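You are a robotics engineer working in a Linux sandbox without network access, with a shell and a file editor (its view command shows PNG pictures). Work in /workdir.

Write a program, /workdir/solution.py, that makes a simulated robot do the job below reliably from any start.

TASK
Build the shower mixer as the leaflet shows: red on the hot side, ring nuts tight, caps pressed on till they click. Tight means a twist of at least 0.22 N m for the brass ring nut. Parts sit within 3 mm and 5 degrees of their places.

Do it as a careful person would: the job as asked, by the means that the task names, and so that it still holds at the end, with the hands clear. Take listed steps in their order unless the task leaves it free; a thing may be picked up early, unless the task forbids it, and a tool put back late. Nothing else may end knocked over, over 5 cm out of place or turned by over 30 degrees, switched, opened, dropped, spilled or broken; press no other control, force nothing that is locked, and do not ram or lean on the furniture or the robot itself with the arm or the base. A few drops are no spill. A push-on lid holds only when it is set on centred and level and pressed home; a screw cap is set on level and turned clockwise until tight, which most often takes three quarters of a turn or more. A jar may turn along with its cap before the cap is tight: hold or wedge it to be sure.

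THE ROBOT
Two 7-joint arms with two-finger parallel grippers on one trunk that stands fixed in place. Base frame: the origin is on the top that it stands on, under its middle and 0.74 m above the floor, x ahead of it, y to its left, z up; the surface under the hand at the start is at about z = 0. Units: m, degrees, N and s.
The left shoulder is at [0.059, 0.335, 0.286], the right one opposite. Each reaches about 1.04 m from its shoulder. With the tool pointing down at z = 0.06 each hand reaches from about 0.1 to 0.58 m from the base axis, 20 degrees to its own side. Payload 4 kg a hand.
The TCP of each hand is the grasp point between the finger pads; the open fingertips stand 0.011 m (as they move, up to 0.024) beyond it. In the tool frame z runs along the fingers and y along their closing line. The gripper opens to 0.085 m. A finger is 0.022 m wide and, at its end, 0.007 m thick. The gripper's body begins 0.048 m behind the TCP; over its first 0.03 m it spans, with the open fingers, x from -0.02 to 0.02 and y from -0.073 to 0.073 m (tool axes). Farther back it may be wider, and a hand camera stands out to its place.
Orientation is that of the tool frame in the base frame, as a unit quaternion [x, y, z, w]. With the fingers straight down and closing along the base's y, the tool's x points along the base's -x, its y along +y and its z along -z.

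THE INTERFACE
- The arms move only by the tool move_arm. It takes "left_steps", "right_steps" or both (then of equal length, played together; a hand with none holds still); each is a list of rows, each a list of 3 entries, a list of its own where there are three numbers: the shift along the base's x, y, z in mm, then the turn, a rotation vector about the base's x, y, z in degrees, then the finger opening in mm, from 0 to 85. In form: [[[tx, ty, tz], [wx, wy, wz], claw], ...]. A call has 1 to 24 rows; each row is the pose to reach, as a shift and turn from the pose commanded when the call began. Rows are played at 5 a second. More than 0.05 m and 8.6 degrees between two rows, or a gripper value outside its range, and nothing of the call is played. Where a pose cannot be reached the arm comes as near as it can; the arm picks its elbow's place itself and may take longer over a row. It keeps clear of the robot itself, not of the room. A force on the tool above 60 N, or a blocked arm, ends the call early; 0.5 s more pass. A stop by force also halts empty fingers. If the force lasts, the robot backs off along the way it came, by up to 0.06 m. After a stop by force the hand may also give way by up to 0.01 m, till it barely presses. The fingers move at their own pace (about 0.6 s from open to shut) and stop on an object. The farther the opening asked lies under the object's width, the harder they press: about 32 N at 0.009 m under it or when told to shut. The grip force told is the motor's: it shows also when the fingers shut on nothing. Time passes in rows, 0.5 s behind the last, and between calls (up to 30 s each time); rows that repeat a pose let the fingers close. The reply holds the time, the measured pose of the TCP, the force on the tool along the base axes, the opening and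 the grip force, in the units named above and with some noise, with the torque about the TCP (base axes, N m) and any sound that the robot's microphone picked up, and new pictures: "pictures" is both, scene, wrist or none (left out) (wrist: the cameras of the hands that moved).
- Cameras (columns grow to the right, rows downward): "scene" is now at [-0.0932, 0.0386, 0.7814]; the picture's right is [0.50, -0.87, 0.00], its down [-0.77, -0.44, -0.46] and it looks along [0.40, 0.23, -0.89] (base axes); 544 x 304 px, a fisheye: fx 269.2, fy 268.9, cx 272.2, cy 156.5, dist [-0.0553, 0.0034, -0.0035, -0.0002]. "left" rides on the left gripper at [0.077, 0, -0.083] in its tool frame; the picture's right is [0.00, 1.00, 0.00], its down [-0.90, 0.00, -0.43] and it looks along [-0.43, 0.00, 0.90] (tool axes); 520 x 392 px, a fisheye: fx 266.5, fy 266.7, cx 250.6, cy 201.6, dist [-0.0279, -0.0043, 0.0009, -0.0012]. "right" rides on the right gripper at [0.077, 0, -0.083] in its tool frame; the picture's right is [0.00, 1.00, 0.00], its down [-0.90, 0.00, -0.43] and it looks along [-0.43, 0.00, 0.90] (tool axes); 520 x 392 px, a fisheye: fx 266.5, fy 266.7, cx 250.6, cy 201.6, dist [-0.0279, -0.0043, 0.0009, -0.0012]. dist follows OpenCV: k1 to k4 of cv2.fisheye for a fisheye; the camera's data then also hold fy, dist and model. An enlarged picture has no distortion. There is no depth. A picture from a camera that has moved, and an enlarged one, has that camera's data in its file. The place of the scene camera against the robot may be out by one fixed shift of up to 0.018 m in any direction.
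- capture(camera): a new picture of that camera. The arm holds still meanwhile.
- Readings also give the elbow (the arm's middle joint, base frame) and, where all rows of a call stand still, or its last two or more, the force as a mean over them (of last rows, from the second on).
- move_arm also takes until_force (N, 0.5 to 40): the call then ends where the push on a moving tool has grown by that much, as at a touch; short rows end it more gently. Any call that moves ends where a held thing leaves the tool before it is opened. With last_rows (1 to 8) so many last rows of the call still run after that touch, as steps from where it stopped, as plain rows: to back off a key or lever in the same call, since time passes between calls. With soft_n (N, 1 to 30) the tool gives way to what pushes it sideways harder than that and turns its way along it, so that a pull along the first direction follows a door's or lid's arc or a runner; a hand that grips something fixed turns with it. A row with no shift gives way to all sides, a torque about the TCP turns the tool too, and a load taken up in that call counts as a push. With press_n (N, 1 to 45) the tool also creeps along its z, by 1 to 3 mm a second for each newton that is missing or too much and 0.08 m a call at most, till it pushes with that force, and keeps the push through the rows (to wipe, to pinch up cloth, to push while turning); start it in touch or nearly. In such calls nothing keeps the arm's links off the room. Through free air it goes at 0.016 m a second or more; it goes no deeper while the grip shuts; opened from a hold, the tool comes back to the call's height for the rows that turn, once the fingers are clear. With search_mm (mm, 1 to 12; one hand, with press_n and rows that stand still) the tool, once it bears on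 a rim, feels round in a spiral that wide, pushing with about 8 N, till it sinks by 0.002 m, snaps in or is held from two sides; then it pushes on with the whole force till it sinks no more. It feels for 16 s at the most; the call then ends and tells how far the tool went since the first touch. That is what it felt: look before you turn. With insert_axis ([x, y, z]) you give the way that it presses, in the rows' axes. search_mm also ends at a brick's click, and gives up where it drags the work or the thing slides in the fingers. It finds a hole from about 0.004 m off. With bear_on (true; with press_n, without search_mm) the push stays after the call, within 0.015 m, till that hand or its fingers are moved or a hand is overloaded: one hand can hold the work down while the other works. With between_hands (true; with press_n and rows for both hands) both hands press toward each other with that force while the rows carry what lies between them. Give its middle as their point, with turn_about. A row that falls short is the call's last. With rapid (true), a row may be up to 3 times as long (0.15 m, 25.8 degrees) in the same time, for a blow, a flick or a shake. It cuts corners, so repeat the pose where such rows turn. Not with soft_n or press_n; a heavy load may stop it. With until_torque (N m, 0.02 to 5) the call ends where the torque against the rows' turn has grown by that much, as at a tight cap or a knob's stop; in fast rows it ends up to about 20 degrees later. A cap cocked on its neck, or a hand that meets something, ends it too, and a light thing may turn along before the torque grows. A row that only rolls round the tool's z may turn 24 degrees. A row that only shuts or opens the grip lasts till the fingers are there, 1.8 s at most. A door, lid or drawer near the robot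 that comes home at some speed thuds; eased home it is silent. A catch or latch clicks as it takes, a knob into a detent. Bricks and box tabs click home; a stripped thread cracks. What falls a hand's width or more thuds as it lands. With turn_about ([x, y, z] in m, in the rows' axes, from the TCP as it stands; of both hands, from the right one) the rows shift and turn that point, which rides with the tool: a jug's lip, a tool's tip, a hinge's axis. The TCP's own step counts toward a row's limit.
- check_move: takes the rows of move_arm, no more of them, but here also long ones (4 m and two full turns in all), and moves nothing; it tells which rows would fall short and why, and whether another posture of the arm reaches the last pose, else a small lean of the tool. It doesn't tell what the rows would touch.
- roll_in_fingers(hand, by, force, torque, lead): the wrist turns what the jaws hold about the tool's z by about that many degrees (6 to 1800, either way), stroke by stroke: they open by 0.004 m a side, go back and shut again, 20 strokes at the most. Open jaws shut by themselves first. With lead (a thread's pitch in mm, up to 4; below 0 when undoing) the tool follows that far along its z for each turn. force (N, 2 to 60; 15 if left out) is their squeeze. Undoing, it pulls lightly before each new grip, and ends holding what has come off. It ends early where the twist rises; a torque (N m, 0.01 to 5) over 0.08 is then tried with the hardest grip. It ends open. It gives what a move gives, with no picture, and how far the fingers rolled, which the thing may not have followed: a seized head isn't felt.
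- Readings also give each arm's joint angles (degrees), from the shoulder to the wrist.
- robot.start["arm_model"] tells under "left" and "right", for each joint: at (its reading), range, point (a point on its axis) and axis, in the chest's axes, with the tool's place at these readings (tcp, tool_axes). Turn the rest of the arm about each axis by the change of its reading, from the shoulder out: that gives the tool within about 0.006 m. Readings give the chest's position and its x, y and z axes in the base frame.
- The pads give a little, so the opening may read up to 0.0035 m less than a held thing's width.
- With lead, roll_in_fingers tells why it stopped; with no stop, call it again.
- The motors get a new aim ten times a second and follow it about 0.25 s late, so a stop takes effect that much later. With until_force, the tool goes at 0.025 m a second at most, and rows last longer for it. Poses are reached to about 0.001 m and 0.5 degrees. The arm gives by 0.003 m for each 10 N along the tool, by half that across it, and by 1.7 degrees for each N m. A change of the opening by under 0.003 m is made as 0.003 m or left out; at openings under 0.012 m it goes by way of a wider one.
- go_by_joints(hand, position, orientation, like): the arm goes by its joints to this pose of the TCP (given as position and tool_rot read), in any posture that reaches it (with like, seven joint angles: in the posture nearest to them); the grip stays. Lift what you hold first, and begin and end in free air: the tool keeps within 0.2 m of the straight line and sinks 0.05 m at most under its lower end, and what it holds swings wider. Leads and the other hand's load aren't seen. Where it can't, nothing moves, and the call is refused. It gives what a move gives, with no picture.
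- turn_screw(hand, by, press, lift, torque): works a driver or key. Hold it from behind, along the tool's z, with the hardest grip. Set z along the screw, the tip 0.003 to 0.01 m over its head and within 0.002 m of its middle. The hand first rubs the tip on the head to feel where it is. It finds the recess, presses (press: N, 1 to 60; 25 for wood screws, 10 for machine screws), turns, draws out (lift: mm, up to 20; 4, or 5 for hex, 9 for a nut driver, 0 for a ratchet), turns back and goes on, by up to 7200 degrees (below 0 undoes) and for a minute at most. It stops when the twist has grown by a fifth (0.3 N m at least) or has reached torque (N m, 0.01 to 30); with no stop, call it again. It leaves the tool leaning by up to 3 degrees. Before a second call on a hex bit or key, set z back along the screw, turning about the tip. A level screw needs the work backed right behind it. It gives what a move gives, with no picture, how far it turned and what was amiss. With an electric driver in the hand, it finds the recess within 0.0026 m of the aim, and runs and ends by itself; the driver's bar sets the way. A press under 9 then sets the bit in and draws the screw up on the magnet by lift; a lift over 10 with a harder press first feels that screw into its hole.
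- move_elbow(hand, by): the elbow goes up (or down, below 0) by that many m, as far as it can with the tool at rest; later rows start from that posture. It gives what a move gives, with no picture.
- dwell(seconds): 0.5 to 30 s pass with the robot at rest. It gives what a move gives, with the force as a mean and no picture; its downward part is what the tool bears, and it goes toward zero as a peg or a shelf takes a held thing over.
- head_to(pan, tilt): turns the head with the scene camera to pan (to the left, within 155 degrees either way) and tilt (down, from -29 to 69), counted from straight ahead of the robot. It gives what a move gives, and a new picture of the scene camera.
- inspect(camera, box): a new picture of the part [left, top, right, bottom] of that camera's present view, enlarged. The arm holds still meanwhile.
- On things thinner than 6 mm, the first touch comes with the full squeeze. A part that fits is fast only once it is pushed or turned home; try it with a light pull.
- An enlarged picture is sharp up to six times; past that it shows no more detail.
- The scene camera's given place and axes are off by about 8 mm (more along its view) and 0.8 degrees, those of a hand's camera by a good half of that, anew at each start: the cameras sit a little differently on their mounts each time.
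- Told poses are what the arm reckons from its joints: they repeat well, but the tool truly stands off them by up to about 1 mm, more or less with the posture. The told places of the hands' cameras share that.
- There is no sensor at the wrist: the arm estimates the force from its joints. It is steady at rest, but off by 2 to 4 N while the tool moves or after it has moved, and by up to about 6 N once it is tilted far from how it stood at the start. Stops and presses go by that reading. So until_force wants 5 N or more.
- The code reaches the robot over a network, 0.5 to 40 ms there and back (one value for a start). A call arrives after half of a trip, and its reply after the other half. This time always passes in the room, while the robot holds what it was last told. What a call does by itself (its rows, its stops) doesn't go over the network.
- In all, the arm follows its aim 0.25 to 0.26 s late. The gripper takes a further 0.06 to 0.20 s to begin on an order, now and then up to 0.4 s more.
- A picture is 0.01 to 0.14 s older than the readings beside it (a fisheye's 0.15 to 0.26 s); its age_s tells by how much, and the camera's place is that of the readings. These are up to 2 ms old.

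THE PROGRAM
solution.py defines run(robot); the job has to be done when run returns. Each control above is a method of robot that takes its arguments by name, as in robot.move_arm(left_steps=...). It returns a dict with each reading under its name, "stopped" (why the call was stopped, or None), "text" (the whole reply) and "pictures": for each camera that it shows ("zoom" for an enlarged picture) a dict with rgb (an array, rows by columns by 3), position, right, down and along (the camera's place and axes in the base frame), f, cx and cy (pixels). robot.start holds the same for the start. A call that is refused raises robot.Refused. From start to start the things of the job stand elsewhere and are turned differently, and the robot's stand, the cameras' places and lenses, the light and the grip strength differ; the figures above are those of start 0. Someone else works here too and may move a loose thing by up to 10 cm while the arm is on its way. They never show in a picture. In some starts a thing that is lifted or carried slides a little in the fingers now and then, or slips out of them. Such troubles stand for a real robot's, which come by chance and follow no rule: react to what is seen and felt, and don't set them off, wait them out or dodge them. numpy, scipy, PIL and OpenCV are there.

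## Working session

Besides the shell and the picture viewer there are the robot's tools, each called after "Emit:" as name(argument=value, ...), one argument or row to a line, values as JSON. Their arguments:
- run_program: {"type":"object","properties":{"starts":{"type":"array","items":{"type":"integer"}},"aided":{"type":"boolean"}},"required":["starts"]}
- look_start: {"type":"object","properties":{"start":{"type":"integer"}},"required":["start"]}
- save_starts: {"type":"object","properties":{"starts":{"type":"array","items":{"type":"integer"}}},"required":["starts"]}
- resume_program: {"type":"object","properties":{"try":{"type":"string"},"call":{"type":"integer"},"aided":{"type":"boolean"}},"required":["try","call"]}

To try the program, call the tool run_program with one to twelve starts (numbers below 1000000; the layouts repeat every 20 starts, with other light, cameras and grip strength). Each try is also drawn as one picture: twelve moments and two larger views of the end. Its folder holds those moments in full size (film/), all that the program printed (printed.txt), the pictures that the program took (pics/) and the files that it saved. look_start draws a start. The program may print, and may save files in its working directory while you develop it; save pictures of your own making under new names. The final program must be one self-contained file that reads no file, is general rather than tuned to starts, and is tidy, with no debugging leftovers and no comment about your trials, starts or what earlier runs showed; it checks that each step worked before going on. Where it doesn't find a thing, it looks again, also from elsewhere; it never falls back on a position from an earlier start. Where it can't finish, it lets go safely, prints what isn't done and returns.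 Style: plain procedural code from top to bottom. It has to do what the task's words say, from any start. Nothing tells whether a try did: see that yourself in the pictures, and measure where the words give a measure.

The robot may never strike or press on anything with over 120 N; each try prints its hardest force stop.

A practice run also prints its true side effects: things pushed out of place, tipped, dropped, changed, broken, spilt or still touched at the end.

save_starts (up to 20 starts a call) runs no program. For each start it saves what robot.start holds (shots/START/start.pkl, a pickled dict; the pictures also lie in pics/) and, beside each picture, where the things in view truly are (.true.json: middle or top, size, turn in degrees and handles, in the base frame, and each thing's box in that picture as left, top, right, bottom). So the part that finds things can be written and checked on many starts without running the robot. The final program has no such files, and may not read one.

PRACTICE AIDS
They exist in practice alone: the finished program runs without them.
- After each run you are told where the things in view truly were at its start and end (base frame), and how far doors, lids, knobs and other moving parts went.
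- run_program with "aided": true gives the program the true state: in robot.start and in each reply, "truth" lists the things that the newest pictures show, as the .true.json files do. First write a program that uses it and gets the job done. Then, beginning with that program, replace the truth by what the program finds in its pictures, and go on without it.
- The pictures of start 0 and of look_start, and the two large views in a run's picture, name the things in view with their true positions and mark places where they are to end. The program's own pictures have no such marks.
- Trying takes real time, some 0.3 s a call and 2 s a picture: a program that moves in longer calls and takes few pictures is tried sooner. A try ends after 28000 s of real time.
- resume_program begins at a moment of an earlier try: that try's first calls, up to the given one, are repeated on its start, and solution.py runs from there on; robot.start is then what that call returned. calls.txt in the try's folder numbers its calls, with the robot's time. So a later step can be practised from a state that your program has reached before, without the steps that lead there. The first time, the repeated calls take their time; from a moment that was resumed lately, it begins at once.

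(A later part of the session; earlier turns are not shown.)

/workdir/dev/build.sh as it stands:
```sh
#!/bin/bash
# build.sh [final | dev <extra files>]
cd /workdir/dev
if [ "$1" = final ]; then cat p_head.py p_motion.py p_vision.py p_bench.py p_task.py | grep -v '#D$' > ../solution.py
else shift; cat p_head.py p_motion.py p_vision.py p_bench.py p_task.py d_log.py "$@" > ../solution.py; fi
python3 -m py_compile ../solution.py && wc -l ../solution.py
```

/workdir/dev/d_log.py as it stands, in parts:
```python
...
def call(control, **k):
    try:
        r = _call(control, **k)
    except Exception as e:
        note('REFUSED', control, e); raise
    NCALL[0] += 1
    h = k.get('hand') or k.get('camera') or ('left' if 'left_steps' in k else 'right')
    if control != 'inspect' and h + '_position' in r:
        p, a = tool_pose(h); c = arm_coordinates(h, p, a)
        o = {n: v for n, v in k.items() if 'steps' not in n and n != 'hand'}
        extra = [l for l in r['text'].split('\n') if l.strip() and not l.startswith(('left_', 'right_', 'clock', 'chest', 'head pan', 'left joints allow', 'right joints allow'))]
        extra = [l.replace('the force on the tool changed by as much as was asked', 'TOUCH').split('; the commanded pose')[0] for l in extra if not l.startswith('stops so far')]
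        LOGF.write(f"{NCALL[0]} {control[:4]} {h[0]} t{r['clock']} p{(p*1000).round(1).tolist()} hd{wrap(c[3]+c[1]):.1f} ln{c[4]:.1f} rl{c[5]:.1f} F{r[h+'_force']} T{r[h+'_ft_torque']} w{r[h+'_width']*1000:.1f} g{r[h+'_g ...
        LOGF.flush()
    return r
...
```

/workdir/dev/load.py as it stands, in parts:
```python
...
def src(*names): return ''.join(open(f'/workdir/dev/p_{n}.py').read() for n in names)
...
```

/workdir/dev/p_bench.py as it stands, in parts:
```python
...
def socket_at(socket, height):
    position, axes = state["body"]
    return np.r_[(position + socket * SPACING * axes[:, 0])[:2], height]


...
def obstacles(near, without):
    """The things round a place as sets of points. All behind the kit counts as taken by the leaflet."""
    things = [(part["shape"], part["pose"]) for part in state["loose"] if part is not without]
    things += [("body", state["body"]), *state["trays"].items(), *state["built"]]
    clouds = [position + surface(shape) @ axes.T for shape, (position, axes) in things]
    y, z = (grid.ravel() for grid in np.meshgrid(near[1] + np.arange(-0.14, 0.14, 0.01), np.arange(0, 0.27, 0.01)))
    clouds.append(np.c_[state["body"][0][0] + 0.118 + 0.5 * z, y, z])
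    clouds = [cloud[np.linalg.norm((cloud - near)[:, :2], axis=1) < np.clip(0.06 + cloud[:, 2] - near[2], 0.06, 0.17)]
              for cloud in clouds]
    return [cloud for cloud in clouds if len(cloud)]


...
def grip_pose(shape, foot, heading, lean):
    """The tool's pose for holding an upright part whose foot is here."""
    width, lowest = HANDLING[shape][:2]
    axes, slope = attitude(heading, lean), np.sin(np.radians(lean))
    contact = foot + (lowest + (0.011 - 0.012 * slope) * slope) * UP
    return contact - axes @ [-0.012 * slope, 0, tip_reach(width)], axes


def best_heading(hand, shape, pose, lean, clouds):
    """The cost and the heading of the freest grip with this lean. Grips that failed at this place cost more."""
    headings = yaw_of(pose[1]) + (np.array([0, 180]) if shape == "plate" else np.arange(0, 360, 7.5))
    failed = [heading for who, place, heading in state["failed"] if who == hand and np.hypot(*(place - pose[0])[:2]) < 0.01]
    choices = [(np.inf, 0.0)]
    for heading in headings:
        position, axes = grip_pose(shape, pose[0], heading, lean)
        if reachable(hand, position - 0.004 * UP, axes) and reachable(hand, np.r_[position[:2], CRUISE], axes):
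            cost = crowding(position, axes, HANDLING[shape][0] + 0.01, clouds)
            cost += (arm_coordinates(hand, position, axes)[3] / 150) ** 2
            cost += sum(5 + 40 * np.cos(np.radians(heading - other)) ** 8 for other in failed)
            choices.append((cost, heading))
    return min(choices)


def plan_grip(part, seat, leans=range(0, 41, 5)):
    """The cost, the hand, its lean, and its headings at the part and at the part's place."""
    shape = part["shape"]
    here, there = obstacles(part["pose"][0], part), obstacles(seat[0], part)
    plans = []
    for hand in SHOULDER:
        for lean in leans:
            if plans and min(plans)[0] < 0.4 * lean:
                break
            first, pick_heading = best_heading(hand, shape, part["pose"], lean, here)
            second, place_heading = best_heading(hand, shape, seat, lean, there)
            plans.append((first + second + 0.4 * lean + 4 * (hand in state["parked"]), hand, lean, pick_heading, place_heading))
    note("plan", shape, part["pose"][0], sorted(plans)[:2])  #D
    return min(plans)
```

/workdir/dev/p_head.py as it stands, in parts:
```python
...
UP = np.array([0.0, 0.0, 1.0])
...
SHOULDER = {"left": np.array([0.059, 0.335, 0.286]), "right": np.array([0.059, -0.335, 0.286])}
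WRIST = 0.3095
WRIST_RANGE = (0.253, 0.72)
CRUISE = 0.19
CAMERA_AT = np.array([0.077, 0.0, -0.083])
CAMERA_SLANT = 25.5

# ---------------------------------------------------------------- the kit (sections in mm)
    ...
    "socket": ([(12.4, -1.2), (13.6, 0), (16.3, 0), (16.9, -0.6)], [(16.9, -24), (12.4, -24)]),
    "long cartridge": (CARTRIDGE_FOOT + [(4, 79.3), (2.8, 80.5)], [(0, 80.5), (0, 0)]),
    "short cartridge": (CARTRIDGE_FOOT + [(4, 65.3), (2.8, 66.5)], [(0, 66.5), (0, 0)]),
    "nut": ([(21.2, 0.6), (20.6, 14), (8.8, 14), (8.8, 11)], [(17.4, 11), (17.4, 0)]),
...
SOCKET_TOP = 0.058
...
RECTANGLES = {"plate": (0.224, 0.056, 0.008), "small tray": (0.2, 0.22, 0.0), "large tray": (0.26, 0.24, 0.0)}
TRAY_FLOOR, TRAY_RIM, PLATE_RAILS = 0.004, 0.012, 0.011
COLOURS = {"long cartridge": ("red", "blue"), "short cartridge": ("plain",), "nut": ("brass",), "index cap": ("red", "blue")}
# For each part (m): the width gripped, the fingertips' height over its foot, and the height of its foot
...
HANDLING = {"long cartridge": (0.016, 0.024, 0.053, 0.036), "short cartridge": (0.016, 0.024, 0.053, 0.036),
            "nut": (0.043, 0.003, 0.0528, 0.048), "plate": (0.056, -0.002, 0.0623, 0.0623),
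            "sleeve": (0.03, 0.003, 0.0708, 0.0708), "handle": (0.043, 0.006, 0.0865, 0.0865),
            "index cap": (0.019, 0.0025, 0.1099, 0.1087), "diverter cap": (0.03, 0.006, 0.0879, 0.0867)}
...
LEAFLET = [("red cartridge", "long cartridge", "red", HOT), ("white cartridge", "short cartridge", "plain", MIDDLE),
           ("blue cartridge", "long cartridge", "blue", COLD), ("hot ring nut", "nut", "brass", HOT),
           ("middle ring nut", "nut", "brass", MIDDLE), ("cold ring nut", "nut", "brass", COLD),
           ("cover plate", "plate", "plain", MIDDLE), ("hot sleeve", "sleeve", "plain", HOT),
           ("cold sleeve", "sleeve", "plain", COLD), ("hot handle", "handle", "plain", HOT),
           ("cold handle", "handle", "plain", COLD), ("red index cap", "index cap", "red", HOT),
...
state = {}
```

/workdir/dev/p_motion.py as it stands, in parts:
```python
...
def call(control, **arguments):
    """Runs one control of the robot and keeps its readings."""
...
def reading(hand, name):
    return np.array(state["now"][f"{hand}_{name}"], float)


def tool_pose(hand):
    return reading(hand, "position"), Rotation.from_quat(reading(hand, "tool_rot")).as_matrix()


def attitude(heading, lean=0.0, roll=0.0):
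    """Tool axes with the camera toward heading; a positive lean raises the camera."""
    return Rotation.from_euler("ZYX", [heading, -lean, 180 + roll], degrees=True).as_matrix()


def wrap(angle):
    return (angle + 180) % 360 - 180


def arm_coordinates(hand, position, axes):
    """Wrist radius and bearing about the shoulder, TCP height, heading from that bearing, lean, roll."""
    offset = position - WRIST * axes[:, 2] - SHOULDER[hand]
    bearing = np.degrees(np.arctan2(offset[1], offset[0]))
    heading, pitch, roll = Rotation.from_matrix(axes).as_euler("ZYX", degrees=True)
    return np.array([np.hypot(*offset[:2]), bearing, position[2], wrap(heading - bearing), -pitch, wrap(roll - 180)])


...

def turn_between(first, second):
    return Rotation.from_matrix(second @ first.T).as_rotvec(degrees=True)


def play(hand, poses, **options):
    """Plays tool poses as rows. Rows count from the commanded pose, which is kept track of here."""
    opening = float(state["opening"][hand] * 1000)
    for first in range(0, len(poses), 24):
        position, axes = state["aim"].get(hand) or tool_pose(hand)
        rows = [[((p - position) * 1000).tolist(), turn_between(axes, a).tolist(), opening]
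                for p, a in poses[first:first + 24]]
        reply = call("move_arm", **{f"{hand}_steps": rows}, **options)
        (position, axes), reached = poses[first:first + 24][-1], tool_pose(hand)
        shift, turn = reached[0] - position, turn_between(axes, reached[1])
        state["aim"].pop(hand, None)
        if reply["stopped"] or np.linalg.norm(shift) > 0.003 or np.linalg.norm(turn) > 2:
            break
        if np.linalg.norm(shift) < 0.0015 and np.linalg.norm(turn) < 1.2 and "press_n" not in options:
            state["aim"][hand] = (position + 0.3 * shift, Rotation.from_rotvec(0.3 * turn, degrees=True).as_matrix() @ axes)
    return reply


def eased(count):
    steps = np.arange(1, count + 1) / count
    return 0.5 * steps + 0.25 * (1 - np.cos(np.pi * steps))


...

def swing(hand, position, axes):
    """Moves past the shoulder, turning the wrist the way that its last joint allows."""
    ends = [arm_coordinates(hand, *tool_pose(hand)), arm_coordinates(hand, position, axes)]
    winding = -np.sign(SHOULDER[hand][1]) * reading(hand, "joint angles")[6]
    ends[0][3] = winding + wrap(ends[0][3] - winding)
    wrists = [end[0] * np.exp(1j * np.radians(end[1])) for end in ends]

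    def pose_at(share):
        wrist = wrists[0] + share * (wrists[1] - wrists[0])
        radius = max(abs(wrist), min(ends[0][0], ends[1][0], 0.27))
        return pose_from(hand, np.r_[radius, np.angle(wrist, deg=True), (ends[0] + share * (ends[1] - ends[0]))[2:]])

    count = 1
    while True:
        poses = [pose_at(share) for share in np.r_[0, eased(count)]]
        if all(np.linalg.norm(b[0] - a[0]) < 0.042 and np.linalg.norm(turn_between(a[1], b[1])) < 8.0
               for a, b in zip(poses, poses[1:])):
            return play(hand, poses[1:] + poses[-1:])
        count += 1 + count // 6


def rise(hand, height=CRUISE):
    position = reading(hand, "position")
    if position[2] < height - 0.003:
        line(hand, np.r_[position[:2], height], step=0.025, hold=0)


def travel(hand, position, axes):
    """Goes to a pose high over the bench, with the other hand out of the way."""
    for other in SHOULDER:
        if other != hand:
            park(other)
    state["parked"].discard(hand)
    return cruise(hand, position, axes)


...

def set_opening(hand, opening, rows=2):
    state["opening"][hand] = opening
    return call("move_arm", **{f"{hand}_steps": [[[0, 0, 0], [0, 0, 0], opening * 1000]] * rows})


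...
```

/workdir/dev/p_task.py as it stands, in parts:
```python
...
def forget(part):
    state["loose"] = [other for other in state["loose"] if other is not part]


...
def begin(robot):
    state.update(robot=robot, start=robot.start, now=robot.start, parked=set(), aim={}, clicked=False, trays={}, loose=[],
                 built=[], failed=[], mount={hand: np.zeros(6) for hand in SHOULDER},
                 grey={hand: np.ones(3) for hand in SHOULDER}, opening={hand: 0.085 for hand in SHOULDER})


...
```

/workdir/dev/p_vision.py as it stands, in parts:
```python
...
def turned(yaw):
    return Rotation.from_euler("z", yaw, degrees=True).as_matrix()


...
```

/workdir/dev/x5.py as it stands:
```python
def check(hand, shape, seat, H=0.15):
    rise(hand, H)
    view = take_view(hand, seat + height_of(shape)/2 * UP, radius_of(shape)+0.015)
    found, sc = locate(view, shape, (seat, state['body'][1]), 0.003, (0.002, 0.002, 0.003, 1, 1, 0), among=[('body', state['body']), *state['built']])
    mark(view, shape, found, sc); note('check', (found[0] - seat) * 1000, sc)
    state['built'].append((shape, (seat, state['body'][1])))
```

```bash
cd /workdir && cat > dev/e13.py <<'E'

UPPER_ARM, FOREARM = 0.4208, 0.3143
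def posture(hand, position, axes):
    side = np.sign(SHOULDER[hand][1])
    wrist = position - WRIST * axes[:, 2] - SHOULDER[hand]
    bearing = np.arctan2(wrist[1], wrist[0])
    elbow = np.arccos(np.clip((wrist @ wrist - UPPER_ARM ** 2 - FOREARM ** 2) / (2 * UPPER_ARM * FOREARM), -1, 1))
    lift = np.arctan2(np.hypot(*wrist[:2]), wrist[2]) - np.arctan2(FOREARM * np.sin(elbow), UPPER_ARM + FOREARM * np.cos(elbow))
    rel = Rotation.from_euler("ZY", [bearing, lift + elbow]).as_matrix().T @ axes
    twist, bend, roll = np.arctan2(rel[1, 2], rel[0, 2]), np.arccos(rel[2, 2]), np.arctan2(-rel[2, 1], rel[2, 0])
    return np.degrees([-side * bearing, lift, 0, elbow, side * twist, bend, side * roll])
def go(robot, hand, p, a):
    p = np.array(p, float); q = posture(hand, p, a)
    t = state['now']['clock']
    try:
        r = call('go_by_joints', hand=hand, position=p.tolist(), orientation=Rotation.from_matrix(a).as_quat().tolist(), like=q.tolist())
        n, na = tool_pose(hand)
        print(hand, 'dt', round(r['clock'] - t, 1), 'err', ((n - p) * 1000).round(1), turn_between(a, na).round(1), 'like', q.round(), 'got', reading(hand, 'joint angles').round(), [l for l in r['text'].split('\n') if not l.startswith(('left', 'right', 'clock', 'chest', 'head'))])
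    except robot.Refused as e:
        print('refused', q.round(), e)
def experiment(robot):
    begin(robot)
    go(robot, 'right', SHOULDER['right'] + [0.26, -0.27, 0.06], attitude(-20))
    go(robot, 'left', [0.26, 0.1, 0.19], attitude(0))
    go(robot, 'left', [0.26, 0.1, 0.19], attitude(0))
    go(robot, 'left', [0.26, 0.12, 0.19], attitude(0))
    go(robot, 'left', [0.16, 0.4, 0.19], attitude(-100, 35))
    go(robot, 'left', [0.26, 0.245, 0.19], attitude(130, 35))
    go(robot, 'left', [0.17, 0.39, 0.35], attitude(0, -8))
    go(robot, 'left', SHOULDER['left'] + [0.26, 0.27, 0.06], attitude(20))
    go(robot, 'right', [0.26, 0.245, 0.19], attitude(130, 0))
    go(robot, 'right', [0.16, -0.1, 0.19], attitude(-90, 0))
    go(robot, 'right', [0.3, -0.1, 0.19], attitude(180, 0))
    go(robot, 'right', [0.3, 0.1, 0.19], attitude(0, 0))
    go(robot, 'right', [0.5, 0.17, 0.12], attitude(0, 0))
E
dev/build.sh dev e13.py
```

```text
1144 ../solution.py
```

Emit:
run_program(
  starts=[11],
)

```text
start 11: the program ran to its end; ended at 100 s after 13 calls; force stops 0; side effects: shower valve leaflet is still touched; picture: runs/022_start11/film.png
truly, at the start (base frame, m): red mixer cartridge middle [0.342, 0.299, 0.04], turned -46.0 degrees; white mixer cartridge middle [0.3, 0.37, 0.037], turned -90.0 degrees; blue mixer cartridge middle [0.3, 0.49, 0.044], turned -90.0 degrees; chrome cover plate middle [0.3, -0.12, 0.015], turned -90.0 degrees; chrome sleeve middle [0.351, 0.026, 0.007], turned 104.0 degrees; black fluted handle middle [0.16, -0.045, 0.015], turned -90.0 degrees; chrome sleeve middle [0.228, -0.12, 0.011], turned -90.0 degrees; black fluted handle middle [0.16, -0.125, 0.015], turned -90.0 degrees; brass ring nut middle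 [0.228, 0.497, 0.011], turned -90.0 degrees; brass ring nut middle [0.228, 0.43, 0.011], turned -90.0 degrees; brass ring nut middle [0.228, 0.362, 0.011], turned -90.0 degrees; red index cap middle [0.162, 0.395, 0.011], turned -90.0 degrees; blue index cap middle [0.162, 0.465, 0.011], turned -90.0 degrees; chrome diverter cap middle [0.19, -0.2, 0.016], turned -90.0 degrees; teal beach shorts middle [0.484, 0.591, 0.034], its own corners (two of the hem, then the upper outer ends) [[0.439, 0.601, 0.001], [0.447, 0.472, 0.001], [0.552, 0.472, 0.006], [0.577, 0.621, 0.002]], the middle of its top edge [0.504, 0.515, 0.001], 18% lying open; shower mixer leaflet middle [0.49, 0.188, 0.133], turned -88.0 degrees
truly, at the end (base frame, m): red mixer cartridge middle [0.342, 0.299, 0.04], turned -46.0 degrees; white mixer cartridge middle [0.3, 0.37, 0.037], turned -90.0 degrees; blue mixer cartridge middle [0.3, 0.49, 0.044], turned -90.0 degrees; chrome cover plate middle [0.3, -0.12, 0.015], turned -90.0 degrees; chrome sleeve middle [0.351, 0.026, 0.007], turned 104.0 degrees; black fluted handle middle [0.16, -0.045, 0.015], turned -90.0 degrees; chrome sleeve middle [0.228, -0.12, 0.011], turned -90.0 degrees; black fluted handle middle [0.16, -0.125, 0.015], turned -90.0 degrees; brass ring nut middle [0.228, 0.497, 0.011], turned -90.0 degrees; brass ring nut middle [0.228, 0.43, 0.011], turned -90.0 degrees; brass ring nut middle [0.228, 0.362, 0.011], turned -90.0 degrees; red index cap middle [0.162, 0.395, 0.011], turned -90.0 degrees; blue index cap middle [0.162, 0.465, 0.011], turned -90.0 degrees; chrome diverter cap middle [0.19, -0.2, 0.016], turned -90.0 degrees; shower mixer leaflet middle [0.563, 0.192, 0.136], turned -87.0 degrees; shower mixer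 body middle [0.26, 0.17, 0.029], turned -90.0 degrees
right dt 5.9 err [-0.4  0.2 -0.2] [0.2 0.1 0.3] like [-46.   9.   0.  90.   0.  82.  26.] got [-44.   9.   4.  89.  -1.  82.  28.] []
left dt 5.2 err [ 0.1 -0.6  0. ] [0.1 0.1 0.2] like [ 49.   9.   0. 121.  -0.  50. -49.] got [ 46.   9.  -3. 121.   1.  50. -50.] []
left dt 0.7 err [ 0.3 -0.5  0. ] [0.1 0.2 0.3] like [ 49.   9.   0. 121.  -0.  50. -49.] got [ 46.   9.  -3. 121.   1.  50. -50.] []
left dt 0.9 err [-0.3  0.1 -0.1] [0.1 0.2 0.3] like [ 47.   8.   0. 123.  -0.  50. -47.] got [ 44.   7.  -3. 123.   0.  50. -47.] []
left dt 11.5 err [ 0.2 -0.2 -0.2] [ 0.1 -0.   0.3] like [-61.  12.   0. 132. -11.  70. 168.] got [-61.  12.   1. 131. -11.  70. 169.] []
left dt 17.7 err [-0.1  0.4 -0.3] [-0.1 -0.   0.2] like [  36.   24.    0.  112.    8.   78. -170.] got [  36.   23.    2.  113.    8.   77. -169.] []
left dt 10.2 err [-0.1  0.  -0.4] [0.  0.1 0.1] like [-20. -21.   0. 115.   3.  93.  20.] got [-19. -21.   2. 115.   3.  93.  20.] []
left dt 2.2 err [ 0.   0.  -0.8] [-0.2  0.1 -0.1] like [-46.   9.   0.  90.  -0.  82.  26.] got [-46.   9.   2.  89.  -0.  82.  28.] []
right dt 5.8 err [-0.1 -0.1 -0.7] [-0.3 -0.  -0.1] like [71. 47.  0. 56.  0. 77. 59.] got [70. 47. -1. 58.  1. 76. 59.] []
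right dt 11.6 err [-0.6 -0.3  0.2] [-0.   0.3 -0. ] like [  67.    3.    0.  129.   -0.   49. -157.] got [  67.    2.    1.  129.   -0.   49. -156.] []
right dt 15.3 err [-0.5  0.1  0. ] [ 0.1  0.  -0.1] like [ 44.  13.   0. 116.  -0.  51. 136.] got [ 40.  12.  -4. 117.   1.  51. 135.] []
right dt 10.6 err [-0.1  0.2  0. ] [-0.1  0.2  0.1] like [ 61.  31.   0.  86.   0.  62. -61.] got [ 61.  31.   1.  87.  -1.  62. -60.] []
right dt 2.6 err [0.3 0.4 1.5] [ 0.1 -0.2  0.1] like [ 49.  60.   0.  43.   0.  77. -49.] got [ 49.  59.   2.  45.  -1.  76. -48.] []
```

```bash
cd /workdir && cp -r dev dev_v1_backup 2>/dev/null
python3 - <<'E'
import re
s=open('dev/p_motion.py').read()
a=s.index('def arm_coordinates'); b=s.index('def turn_between')
s=s[:a]+'''def posture(hand, position, axes):
    """The joint angles that give this tool pose with the elbow straight up."""
    side = np.sign(SHOULDER[hand][1])
    wrist = position - WRIST * axes[:, 2] - SHOULDER[hand]
    bearing = np.arctan2(wrist[1], wrist[0])
    elbow = np.arccos(np.clip((wrist @ wrist - UPPER_ARM ** 2 - FOREARM ** 2) / (2 * UPPER_ARM * FOREARM), -1, 1))
    lift = np.arctan2(np.hypot(*wrist[:2]), wrist[2]) - np.angle(UPPER_ARM + FOREARM * np.exp(1j * elbow))
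    tool = Rotation.from_euler("ZY", [bearing, lift + elbow]).as_matrix().T @ axes
    twist, roll = np.arctan2(tool[1, 2], tool[0, 2]), np.arctan2(-tool[2, 1], tool[2, 0])
    return np.degrees([-side * bearing, lift, 0, elbow, side * twist, np.arccos(np.clip(tool[2, 2], -1, 1)), side * roll])


def pose_of(hand, joints):
    """The tool pose that these joint angles give."""
    side = np.sign(SHOULDER[hand][1])
    upper = Rotation.from_euler("ZYZ", [-side * joints[0], joints[1], side * joints[2]], degrees=True)
    lower = upper * Rotation.from_euler("Y", joints[3], degrees=True)
    tool = lower * Rotation.from_euler("ZYZ", [side * joints[4], joints[5], 180 + side * joints[6]], degrees=True)
    return SHOULDER[hand] + upper.apply(UPPER_ARM * UP) + lower.apply(FOREARM * UP) + tool.apply(WRIST * UP), tool.as_matrix()


def reachable(hand, *poses):
    """Whether the arm can take all these poses in one posture, clear of the other arm's shoulder."""
    postures = np.array([posture(hand, *pose) for pose in poses])
    points = np.array([position - back * axes[:, 2] for position, axes in poses for back in (0, WRIST)])
    return bool((postures > JOINT_RANGE[0]).all() and (postures < JOINT_RANGE[1]).all() and np.ptp(postures, axis=0).max() < 70
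                and np.linalg.norm((points - SHOULDER[hand] * [1, -1, 1])[:, :2], axis=1).min() > 0.195)


'''+s[b:]
a=s.index('def swing'); b=s.index('def rise')
s=s[:a]+s[b:]
a=s.index('def travel'); b=s.index('def set_opening')
s=s[:a]+'''def leaflet_at(height):
    """How far ahead the room is free at this height: all behind the kit counts as taken by the leaflet."""
    return state["body"][0][0] + 0.118 + 0.5 * height


def clearance(hand, joints):
    """The hand's room before the leaflet and the height of its TCP."""
    position, axes = pose_of(hand, joints)
    points = position + np.array([[-0.115, 0, 0.03], [0.115, 0, 0.03], [0, 0, 0.05], CAMERA_AT, [0, 0, -WRIST]]) @ axes.T
    gaps = np.maximum(leaflet_at(points[:, 2]) - points[:, 0], points[:, 2] - LEAFLET_TOP) - [0.02, 0.02, 0.05, 0.05, 0.06]
    return np.array([min(gaps.min(), 0.01), min(position[2], CRUISE - 0.005)])


def route(hand, goal):
    """The postures to pass on the way to goal: straight there if that is clear, else with the arm drawn in."""
    start = reading(hand, "joint angles")
    needed = np.minimum(clearance(hand, start), clearance(hand, goal)) - 0.003
    routes = []
    for shares in ([], [0.5], [0.75], [0.25], [1], [0], [0.25, 0.75], [0, 1]):
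        stops = [start + share * (goal - start) for share in shares]
        stops = [start] + [np.r_[stop[0], DRAWN_IN, stop[6]] for stop in stops] + [goal]
        worst = min((clearance(hand, joints) - needed).min() for leg in zip(stops, stops[1:]) for joints in np.linspace(*leg, 12))
        routes.append((worst, stops[1:]))
        if worst >= 0:
            break
    return max(routes, key=lambda found: found[0])[1]


def cruise(hand, position, axes):
    """Rises and goes by the joints to a pose. Tells whether the hand got there."""
    rise(hand)
    stops = route(hand, posture(hand, position, axes))
    for joints, pose in zip(stops, [pose_of(hand, stop) for stop in stops[:-1]] + [(position, axes)]):
        try:
            reply = call("go_by_joints", hand=hand, position=pose[0].tolist(), like=joints.tolist(),
                         orientation=Rotation.from_matrix(pose[1]).as_quat().tolist())
        except state["robot"].Refused:
            return False
        if reply["stopped"]:
            return False
    return keep_aim(hand, position, axes)


def travel(hand, position, axes):
    """Goes to a pose high over the bench, with the other hand out of the way."""
    for other in SHOULDER:
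        if other != hand:
            park(other)
    state["parked"].discard(hand)
    return cruise(hand, position, axes)


def park(hand):
    side = np.sign(SHOULDER[hand][1])
    if hand not in state["parked"] and cruise(hand, SHOULDER[hand] + [0.26, 0.27 * side, 0.06], attitude(20 * side)):
        state["parked"].add(hand)


'''+s[b:]
a=s.index('def play'); b=s.index('def eased')
s=s[:a]+'''def keep_aim(hand, position, axes):
    """Tells whether the hand is at this pose and, if so, notes it as the commanded one, from which rows count."""
    reached = tool_pose(hand)
    shift, turn = reached[0] - position, turn_between(axes, reached[1])
    if np.linalg.norm(shift) < 0.0015 and np.linalg.norm(turn) < 1.2:
        state["aim"][hand] = (position + 0.3 * shift, Rotation.from_rotvec(0.3 * turn, degrees=True).as_matrix() @ axes)
    return np.linalg.norm(shift) < 0.003 and np.linalg.norm(turn) < 2


def play(hand, poses, **options):
    """Plays tool poses as rows."""
    opening = float(state["opening"][hand] * 1000)
    for first in range(0, len(poses), 24):
        position, axes = state["aim"].pop(hand, None) or tool_pose(hand)
        rows = [[((p - position) * 1000).tolist(), turn_between(axes, a).tolist(), opening]
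                for p, a in poses[first:first + 24]]
        reply = call("move_arm", **{f"{hand}_steps": rows}, **options)
        if reply["stopped"] or "press_n" in options or not keep_aim(hand, *poses[first:first + 24][-1]):
            break
    return reply


'''+s[b:]
s=s.replace('''def attitude(heading, lean=0.0, roll=0.0):
    """Tool axes with the camera toward heading; a positive lean raises the camera."""
    return Rotation.from_euler("ZYX", [heading, -lean, 180 + roll], degrees=True).as_matrix()


def wrap(angle):
    return (angle + 180) % 360 - 180
''','''def attitude(heading, lean=0.0):
    """Tool axes with the camera toward heading; a positive lean raises the camera."""
    return Rotation.from_euler("ZYX", [heading, -lean, 180], degrees=True).as_matrix()
''')
open('dev/p_motion.py','w').write(s)
s=open('dev/p_head.py').read()
s=s.replace('''WRIST = 0.3095
WRIST_RANGE = (0.253, 0.72)
CRUISE = 0.19
CAMERA_AT = np.array([0.077, 0.0, -0.083])
CAMERA_SLANT = 25.5
''','''UPPER_ARM, FOREARM, WRIST = 0.4208, 0.3143, 0.3095
JOINT_RANGE = ([-165, -100, -1, 20, -140, 12, -164], [165, 100, 1, 142.5, 140, 110, 164])
DRAWN_IN = [-2, 0, 127, 0, 55]
CRUISE = 0.19
CAMERA_AT = np.array([0.077, 0.0, -0.083])
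''')
s=s.replace('''TRAY_FLOOR, TRAY_RIM, PLATE_RAILS = 0.004, 0.012, 0.011
''','''TRAY_FLOOR = 0.004
LEAFLET_TOP = 0.275
''')
open('dev/p_head.py','w').write(s)
s=open('dev/p_bench.py').read()
s=s.replace('state["body"][0][0] + 0.118 + 0.5 * z','leaflet_at(z)')
s=s.replace('''        if reachable(hand, position - 0.004 * UP, axes) and reachable(hand, np.r_[position[:2], CRUISE], axes):''','''        if reachable(hand, (position - 0.004 * UP, axes), (np.r_[position[:2], CRUISE], axes)):''')
s=s.replace('(arm_coordinates(hand, position, axes)[3] / 150) ** 2','(posture(hand, position, axes)[6] / 100) ** 2')
s=s.replace('range(0, 41, 5)','range(0, 46, 5)')
open('dev/p_bench.py','w').write(s)
s=open('dev/d_log.py').read()
s=s.replace("c = arm_coordinates(h, p, a)","c = Rotation.from_matrix(a).as_euler('ZYX', degrees=True)")
s=s.replace("hd{wrap(c[3]+c[1]):.1f} ln{c[4]:.1f} rl{c[5]:.1f}","hd{c[0]:.1f} ln{-c[1]:.1f} rl{c[2]%360-180:.1f}")
s=s.replace("if 'steps' not in n and n != 'hand'","if 'steps' not in n and n not in ('hand', 'position', 'orientation', 'like')")
open('dev/d_log.py','w').write(s)
s=open('dev/p_task.py').read()
s=s.replace('''built=[], failed=[],''','''built=[], failed=[], body=(np.array([0.25, 0.16, SOCKET_TOP]), turned(90)),
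                ''')
open('dev/p_task.py','w').write(s)
E
grep -n "wrap\|CAMERA_SLANT\|TRAY_RIM\|PLATE_RAILS\|arm_coord" dev/p_*.py; dev/build.sh dev; cat dev/lv.py; sed -n 28,56p runs/020_start31/log.txt | cut -c1-200
```

```text
1122 ../solution.py
# lv.py run_dir view_indices... : montage of logged views with fits
import sys; sys.path.insert(0,'/workdir/dev')
from load import *
exec(src('head','motion','vision'))
def load_view(l):
    state['mount']={l['hand']:l['mount']}; state['grey']={l['hand']:l.get('grey',np.ones(3))}
    v=make_view(l['hand'],dict(l['pic'],rgb=cv2.imdecode(l['png'],1)),l['tool'],l['opening']); v['log']={'fits':[]}
    return v
if __name__=='__main__':
    args=[a for a in sys.argv[1:] if not a.startswith('-')]; raw='-r' in sys.argv
    ims=[];tags=[]
    for a in args:
        if not a.replace(':','').isdigit(): V=pickle.load(open(f'/workdir/runs/{a}/log.pkl','rb'))['views']; d=a; continue
        for k in (range(*map(int,a.split(':'))) if ':' in a else [int(a)]):
            if k>=len(V): break
            l=V[k]; v=load_view(l); im=v['rgb'].copy()
            for (shape,pose,sc),col in zip([] if raw else l['fits'],[(0,255,0),(255,0,255),(0,255,255),(255,128,0)]*9):
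                px=draw(v,pose,*outline(v,shape,pose,[(s,p) for s,p,_ in l['fits'] if p is not pose]+l['built']))[0]
                dots(im,px[::2],col)
            ims.append(im); tags.append(f"{d} {k} "+' '.join(f"{sc:.2f}" for _,_,sc in l['fits']))
    n=len(ims); cols=1 if n==1 else 2 if n in(2,4) else 3 if n<=6 else 4
    montage(ims,cols,520 if n<=4 else 450 if n<=6 else 350,tags=tags)
# mount right [3.291 3.798 -5.955] [0.2177 0.4726 -0.596] [259.5 169.4] 90.66 3.038
22 move r t48.4 p[233.3 207.7 190.4] hd-57.1 ln12.0 rl0.0 F[0.4 -1.1 -0.4] T[-0.04 0.17 -0.03] w85.3 g0.0 j[88 48 25 60 -8 83 -125] e0.57  
23 move r t53.9 p[347.9 -341.3 297.7] hd-23.8 ln3.8 rl0.1 F[0.1 -0.1 -0.1] T[-0.14 0.16 -0.06] w85.3 g0.1 j[53 -8 48 114 8 69 -32] e0.70  
24 move r t57.2 p[319.0 -605.0 345.5] hd-20.0 ln0.2 rl0.2 F[-0.2 -0.1 0.7] T[-0.1 0.15 -0.03] w85.3 g0.0 j[74 -23 98 91 23 86 3] e0.67  
25 move r t59.1 p[318.8 -605.0 345.7] hd-20.0 ln0.2 rl0.0 F[0.8 -0.8 0.9] T[0.06 0.25 -0.04] w85.3 g0.1 j[92 -11 133 91 8 82 21] e0.70 {'by': 0.3} >> right hand out of reach approached as far as the a
26 move l t64.3 p[255.2 115.7 150.9] hd85.5 ln11.9 rl-0.2 F[0.5 -0.3 -0.6] T[0.07 0.1 0.15] w85.3 g0.1 j[34 20 -28 120 20 54 -160] e0.68  
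27 view 6
# cal left [6.579 -0.7157 4.575] 90.06 0.7508
28 move l t65.4 p[254.8 115.7 190.6] hd85.5 ln11.8 rl-0.3 F[0.2 0.6 -0.5] T[0.06 -0.05 0.0] w85.3 g0.1 j[32 15 -29 116 16 61 -155] e0.69  
29 move l t68.2 p[246.8 163.2 237.4] hd25.7 ln-0.1 rl-0.1 F[-0.1 -1.2 0.3] T[0.09 0.04 -0.14] w85.3 g0.1 j[7 -2 -33 122 -2 60 -64] e0.71  
30 view 7
# cal left [4.135 -4.989 3.712] 90.06 0.7882
31 move l t71.1 p[244.8 179.5 162.9] hd-34.8 ln-7.8 rl0.1 F[-0.7 0.8 1.5] T[-0.16 -0.05 0.11] w85.3 g0.1 j[8 12 -36 127 8 51 -14] e0.70  
32 view 8
# cal left [-1.204 -6.358 4.385] 90.06 0.7688
33 move l t72.2 p[244.7 179.8 190.2] hd-34.8 ln-7.7 rl0.1 F[-0.8 0.4 -0.6] T[-0.18 -0.14 -0.03] w85.3 g0.0 j[6 8 -36 124 5 57 -10] e0.70  
34 move l t75.3 p[262.0 183.2 237.5] hd-99.7 ln-0.3 rl0.1 F[-0.3 0.2 -1.2] T[0.01 -0.14 -0.02] w85.3 g0.0 j[-1 -2 -35 122 -1 60 66] e0.71  
35 view 9
# cal left [-5.905 -1.002 4.331] 90.05 0.7586
36 move l t78.6 p[310.9 183.4 150.6] hd-164.8 ln12.0 rl0.0 F[-0.8 0.8 1.2] T[-0.29 -0.02 0.02] w85.3 g0.1 j[-10 24 -43 119 9 52 128] e0.67  
37 move l t79.8 p[310.8 183.6 150.8] hd-164.8 ln12.0 rl0.0 F[-0.8 1.4 1.0] T[-0.41 -0.02 -0.03] w85.3 g0.0 j[-4 21 -33 119 4 52 133] e0.68 {'by': 0.3} >> left hand out of reach approached as far as th
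38 view 10
# cal left [-1.215 5.457 4.663] 90.02 0.753
# mount left [-5.793 -1.032 4.388] [-0.101 -0.001067 -0.2499] [260 169] 90.28 2.423
39 move l t80.9 p[310.7 183.7 190.9] hd-164.8 ln11.9 rl0.1 F[1.0 -0.2 0.2] T[-0.08 0.19 -0.1] w85.3 g0.1 j[-6 17 -35 116 2 59 135] e0.69  
40 move l t86.2 p[287.4 411.0 321.8] hd-29.9 ln-4.4 rl-0.1 F[0.1 -0.6 0.2] T[0.04 0.05 0.02] w85.3 g0.0 j[-28 -6 -11 110 2 80 47] e0.70  
41 move l t88.3 p[250.9 438.6 348.2] hd0.3 ln-8.0 rl0.0 F[-0.2 -0.4 0.6] T[0.07 -0.02 0.0] w85.3 g0.1 j[-34 -7 -7 106 3 88 26] e0.70  
42 view 11
# tray small tray [0.2305 0.4272 0.011] 90.19 (0.6244, 0.3604)
```

```bash
cd /workdir && cat dev/load.py; cat dev/t3.py | head -60
```

```text
import pickle,sys,time,glob,json
import numpy as np, cv2
from PIL import Image, ImageDraw
np.set_printoptions(precision=2,suppress=True,linewidth=170)
def src(*names): return ''.join(open(f'/workdir/dev/p_{n}.py').read() for n in names)
def montage(ims,cols,size,out='/workdir/v/a.png',tags=None):
    rows=(len(ims)+cols-1)//cols; H=max(int(a.shape[0]*size/max(a.shape[:2])) for a in ims); m=Image.new('RGB',(cols*size,rows*H))
    for k,a in enumerate(ims):
        im=Image.fromarray(a); s=size/max(im.size); im=im.resize((int(im.width*s),int(im.height*s)),Image.LANCZOS)
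        if tags: ImageDraw.Draw(im).text((3,3),str(tags[k]),fill=(255,0,255))
        m.paste(im,((k%cols)*size,(k//cols)*H))
    m.save(out)
def dots(img,px,col=(0,255,0)):
    for u in px: cv2.circle(img,(int(round(u[0]*16)),int(round(u[1]*16))),12,col,-1,cv2.LINE_AA,4)
    return img
import sys; sys.path.insert(0,'dev')
from lv import *
V=pickle.load(open('runs/008_start17/log.pkl','rb'))['views']
views=[(load_view(V[0]),np.array([0.3145,0.1159,0.0]),None)]
for s in (0,11,13,14):
    L=pickle.load(open(f'runs/007_start{s}/log.pkl','rb')); state['mount']={'left':np.load(f'dev/mount{s}.npy')[:6]}
    l=[l for l in L if l['tag']=='survey'][1]
    views.append((make_view('left',l['pic'],l['tool'],l['opening']),L[-1]['B']*[1,1,0],L))
ims=[]
def col(v,P): 
    return np.median(cv2.remap(v['rgb'],project(v,np.array(P))[None].astype(np.float32),None,cv2.INTER_LINEAR)[0],axis=0)
for v,B,L in views:
    x,y=np.meshgrid(np.arange(0.07,-0.07,-0.0005),np.arange(0.14,-0.14,-0.0005),indexing='ij')
    for z in (0.004,0.03):
        ims.append(cv2.remap(v['rgb'],project(v,B+np.dstack([x,y,0*x+z])).astype(np.float32),None,cv2.INTER_LINEAR))
    g=col(v,[B+[0.035,y,0.004] for y in (-0.08,-0.06,-0.04,0.04,0.06,0.08)])
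    print('base',g,g/g.mean(),'wood',col(v,[B+[0.08,y,0] for y in (-0.08,-0.06,-0.04,0.04,0.06,0.08)])/g*g.mean())
montage(ims[:6],2,560)
```

```bash
cd /workdir && python3 -c "
import json,glob
for f in glob.glob('shots/11/**/*.true.json',recursive=True)[:1]:
    d=json.load(open(f)); print(type(d)); print(json.dumps(d)[:900])
"; head -40 dev/t2.py
```

```text
<class 'dict'>
{"time_s": 0.0, "things": [{"name": "red mixer cartridge", "centre": [0.342, 0.299, 0.04], "size": [0.024, 0.024, 0.08], "yaw": -46.0, "tilt": 0, "foot_top_z": [0.0, 0.081], "box": [291, 84, 298, 101]}, {"name": "white mixer cartridge", "centre": [0.3, 0.37, 0.037], "size": [0.024, 0.024, 0.066], "yaw": -90.0, "tilt": 0, "foot_top_z": [0.004, 0.071], "box": [267, 83, 274, 97]}, {"name": "blue mixer cartridge", "centre": [0.3, 0.49, 0.044], "size": [0.024, 0.024, 0.08], "yaw": -90.0, "tilt": 0, "foot_top_z": [0.004, 0.085], "box": [240, 63, 247, 80]}, {"name": "chrome cover plate", "centre": [0.3, -0.12, 0.015], "size": [0.224, 0.056, 0.008], "yaw": -90.0, "tilt": 0, "foot_top_z": [0.011, 0.019], "box": [360, 151, 423, 209]}, {"name": "chrome sleeve", "centre": [0.351, 0.026, 0.007], "size": [0.03, 0.03, 0.014], "yaw": 104.0, "tilt": 0, "foot_top_z": [0.0, 0.015], "box": [359, 135, 368, 1
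import sys; sys.path.insert(0,'dev')
from load import *
exec(src('head','motion','vision'))
ims=[];tags=[]
def mv(l): return make_view(l['hand'],l['pic'],l['tool'],l['opening'])
for s in (0,11,13,14):
    L=pickle.load(open(f'runs/007_start{s}/log.pkl','rb')); T=L[-1]
    state['mount']={'left':np.load(f'dev/mount{s}.npy')[:6]}
    S=[l for l in L if l['tag']=='survey']
    for l,tray in ((S[0],'small tray'),(S[2],'large tray')):
        t0=time.time(); v=mv(l); F=spot_parts(v,l['P'],0.2); F.sort(key=lambda f:-f[0]); t1=time.time()-t0
        out=[]
        for sc,shape,col,pose in F:
            t=min(T['truth'],key=lambda t:np.linalg.norm(np.array(t['centre'][:2])-pose[0][:2])); e=np.linalg.norm(np.array(t['centre'][:2])-pose[0][:2])*1000
            if sc>0.45: out.append(f"{sc:.2f} {col} {shape}"+(f"={t['name'].split()[0][:3]}.{t['name'].split()[-1][:4]} e{e:.1f} z{pose[0][2]*1000:.1f}" if e<6 else ' FALSE'))
        p,sc=spot_tray(v,tray,l['P'],90)
        print(s,round(t1,1),' | '.join(out)); print('   tray',p[0],p[0][:2].round(3).tolist(),round(yaw_of(p[1]),1),round(sc,2),round(time.time()-t0,1))
```

```bash
cd /workdir && cat > dev/t5.py <<'E'
# offline: plans and routes for all layouts from the truth
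import sys; sys.path.insert(0,'dev')
from load import *
exec(src('head','motion','vision','bench','task'))
def note(*a): pass
def truth(k):
    T={}
    for f in glob.glob(f'shots/{k}/**/*.true.json',recursive=True):
        for t in json.load(open(f))['things']: T[(t['name'],*t['centre'][:2])]=t
    return list(T.values())
def kind(n):
    for key,sh,col in (('red mixer','long cartridge','red'),('blue mixer','long cartridge','blue'),('white mixer','short cartridge','plain'),('nut','nut','brass'),('plate','plate','plain'),('sleeve','sleeve','plain'),('handle','handle','plain'),('red index','index cap','red'),('blue index','index cap','blue'),('diverter','diverter cap','plain')):
        if key in n: return sh,col
class Fake:
    Refused=KeyError
    def __init__(s):
        s.start={}; s.t=0; s.via=0; s.worst=0
        for h,p in (('left',[.43,.55,.29]),('right',[.37,.04,.28])): s.put(h,np.array(p),attitude(180))
    def put(s,h,p,a,q=None):
        s.start.update({f'{h}_position':p,f'{h}_tool_rot':Rotation.from_matrix(a).as_quat(),f'{h}_joint angles':posture(h,p,a) if q is None else q,'text':'','stopped':None}); return s.start
    def go_by_joints(s,hand,position,orientation,like):
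        q0=s.start[f'{hand}_joint angles']; s.t+=0.6+np.abs(q0-like).max()/20
        assert np.linalg.norm(pose_of(hand,like)[0]-position)<1e-6,(hand,position,like)
        s.via+=np.allclose(like[1:6],DRAWN_IN)
        for q in np.linspace(q0,like,30):
            c=clearance(hand,q); s.low=np.minimum(getattr(s,'low',c),c)
        return s.put(hand,np.array(position),Rotation.from_quat(orientation).as_matrix())
def rise(h,height=CRUISE):
    p,a=tool_pose(h); R.put(h,np.r_[p[:2],max(p[2],height)],a)
if __name__=='__main__':
  for k in map(int,sys.argv[1:]):
    T=truth(k); R=Fake(); begin(R); t0=time.time()
    B=(0.26,0.17) if k==11 else (0.31,0.22) if k in (0,6,8,15,19) else (0.31,0.12)
    state['body']=(np.r_[B,SOCKET_TOP],turned(90))
    for t in T:
        if kind(t['name']):
            sh,col=kind(t['name']); state['loose'].append(dict(shape=sh,colour=col,pose=(np.r_[t['centre'][:2],t['foot_top_z'][0]],turned(t['yaw']))))
    state['trays']={'small tray':(np.r_[B[0]-0.03,B[1]+0.26,0.011],turned(90)),'large tray':(np.r_[B[0]-0.03,B[1]-0.295,0.011],turned(90))}
    out=[]
    for name,sh,col,sock in LEAFLET:
        seat=(socket_at(sock,HANDLING[sh][3]),state['body'][1])
        P=[(plan_grip(p,seat),p) for p in state['loose'] if (p['shape'],p['colour'])==(sh,col)]
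        if not P: out.append(sh[:4]+'?'); state['built'].append((sh,seat)); continue
        (c,h,ln,h1,h2),p=min(P,key=lambda x:x[0][0]); forget(p)
        if np.isfinite(c):
            for foot,hd in ((p['pose'][0],h1),(seat[0],h2)):
                q,a=grip_pose(sh,foot,hd,ln); assert travel(h,np.r_[q[:2],CRUISE],a)
        state['built'].append((sh,seat)); out.append(f"{sh[:3]}:{h[0]}{ln}/{c:.0f}")
    print(k,' '.join(out),f'| t {R.t:.0f} via {R.via} low',(R.low*1000).round(),f'cpu {time.time()-t0:.0f}')
E
python3 dev/t5.py 11 0 6 8 15 19 1 2 3 4 5 7 9 10 12 13 14 16 17 18
```

```text
11 lon:r5/23 sho:r10/24 lon:l0/26 nut:l15/20 nut:r35/32 nut:l0/inf pla:r0/12 sle:r5/12 sle:l30/45 han:l0/2 han:l0/2 ind:l0/inf ind:l0/inf div:l35/19 | t 183 via 12 low [-35. 185.] cpu 6
0 lon:l0/22 sho:l0/25 lon:l0/22 nut:l0/17 nut:l10/13 nut:l10/18 pla:l0/30 sle:l0/8 sle:l0/9 han:l0/2 han:l0/1 ind:l0/inf ind:l5/24 div:l0/1 | t 134 via 4 low [-27. 185.] cpu 5
6 lon:l0/22 sho:l0/26 lon:l0/22 nut:l0/17 nut:l5/10 nut:l10/19 pla:l0/15 sle:l0/8 sle:l0/8 han:l0/2 han:l0/2 ind:l0/inf ind:l5/24 div:l0/1 | t 118 via 4 low [-31. 185.] cpu 5
8 lon:l0/25 sho:l0/26 lon:l0/22 nut:l0/17 nut:l5/9 nut:l10/35 pla:l0/29 sle:l0/8 sle:l0/12 han:l0/2 han:l0/2 ind:l0/inf ind:l5/24 div:l0/1 | t 141 via 4 low [-36. 185.] cpu 5
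15 lon:l0/25 sho:l0/22 lon:l0/22 nut:l0/17 nut:l5/10 nut:l10/18 pla:l0/9 sle:l0/8 sle:l0/8 han:l0/2 han:l0/2 ind:l0/inf ind:l5/25 div:l0/1 | t 106 via 4 low [-35. 185.] cpu 5
19 lon:l0/22 sho:l0/25 lon:l0/22 nut:l0/17 nut:l5/9 nut:l10/31 pla:l15/22 sle:l0/8 sle:l0/8 han:l0/2 han:l0/6 ind:l0/inf ind:l5/24 div:l0/1 | t 155 via 4 low [-32. 185.] cpu 5
1 lon:l0/27 sho:l0/22 lon:l0/22 nut:l10/20 nut:r5/16 nut:r35/26 pla:r35/56 sle:r0/8 sle:r0/9 han:r0/2 han:l0/5 ind:l0/inf ind:l0/inf div:l0/1 | t 149 via 9 low [-32. 184.] cpu 6
2 lon:l0/22 sho:l0/26 lon:l0/22 nut:l10/19 nut:r0/10 nut:r15/16 pla:r15/25 sle:r0/10 sle:r5/12 han:r0/5 han:l0/6 ind:l0/inf ind:l0/inf div:l0/1 | t 149 via 6 low [-25. 185.] cpu 6
3 lon:l0/22 sho:l0/26 lon:l0/22 nut:l10/19 nut:r0/10 nut:r15/16 pla:r0/21 sle:r0/10 sle:r5/12 han:r0/2 han:l0/6 ind:l0/inf ind:l0/inf div:l0/1 | t 152 via 6 low [-26. 185.] cpu 6
4 lon:l0/22 sho:l5/24 lon:l0/22 nut:r25/25 nut:l5/14 nut:l25/30 pla:l10/32 sle:l0/9 sle:l0/9 han:l0/1 han:l0/2 ind:l0/inf ind:r25/34 div:l0/5 | t 172 via 12 low [ -9. 185.] cpu 6
5 lon:l0/22 sho:l0/26 lon:l0/22 nut:l10/18 nut:l5/10 nut:r15/19 pla:r0/17 sle:r0/10 sle:r5/12 han:r0/2 han:l0/6 ind:l0/inf ind:l0/inf div:l0/1 | t 158 via 7 low [-30. 185.] cpu 6
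7 lon:l0/22 sho:l0/26 lon:l0/22 nut:l10/19 nut:r0/10 nut:r15/16 pla:r0/9 sle:r0/9 sle:r5/12 han:r0/3 han:l0/6 ind:l0/inf ind:l0/inf div:l15/8 | t 147 via 6 low [-14. 185.] cpu 6
9 lon:l0/26 sho:l0/22 lon:l0/22 nut:l10/19 nut:r0/10 nut:r15/16 pla:r0/21 sle:r0/9 sle:r5/13 han:r0/3 han:l0/6 ind:l0/inf ind:l0/inf div:l0/1 | t 143 via 7 low [-10. 185.] cpu 6
10 lon:r0/23 sho:r5/22 lon:l0/26 nut:l10/19 nut:r0/10 nut:r15/16 pla:r0/13 sle:r0/10 sle:r5/12 han:r0/2 han:l0/6 ind:l0/inf ind:l0/inf div:l0/1 | t 141 via 5 low [-36. 185.] cpu 6
12 lon:l0/26 sho:l0/22 lon:l0/22 nut:l10/19 nut:r0/12 nut:r25/19 pla:r0/12 sle:r0/9 sle:r5/12 han:r5/6 han:l0/6 ind:l0/inf ind:l0/inf div:l0/1 | t 136 via 7 low [-33. 184.] cpu 6
13 lon:l0/26 sho:l5/24 lon:l0/22 nut:l10/19 nut:l10/12 nut:r0/31 pla:r30/52 sle:r0/9 sle:r5/13 han:r0/1 han:l0/5 ind:l0/inf ind:l0/inf div:l0/1 | t 182 via 10 low [-29. 184.] cpu 7
14 lon:l0/24 sho:l0/22 lon:l0/22 nut:l10/19 nut:r5/13 nut:r30/23 pla:r0/12 sle:r0/9 sle:r5/12 han:r5/6 han:l0/6 ind:l0/inf ind:l0/inf div:l0/1 | t 141 via 6 low [ -7. 182.] cpu 6
16 lon:l0/22 sho:l0/26 lon:l0/22 nut:l10/19 nut:r0/10 nut:r25/18 pla:r0/34 sle:r0/10 sle:l0/13 han:l0/2 han:l0/2 ind:l0/inf ind:l0/inf div:l0/1 | t 130 via 6 low [-35. 184.] cpu 6
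17 lon:l0/22 sho:l0/26 lon:l0/22 nut:l10/19 nut:r0/10 nut:r15/16 pla:r0/12 sle:r0/9 sle:r5/12 han:r5/6 han:l0/6 ind:l0/inf ind:l0/inf div:l0/1 | t 150 via 6 low [-24. 185.] cpu 6
18 lon:l0/26 sho:l0/22 lon:l0/22 nut:l10/19 nut:r0/10 nut:r15/16 pla:r5/39 sle:r0/9 sle:r5/13 han:r5/5 han:l0/5 ind:l0/inf ind:l0/inf div:l0/1 | t 162 via 7 low [-29. 185.] cpu 6
```

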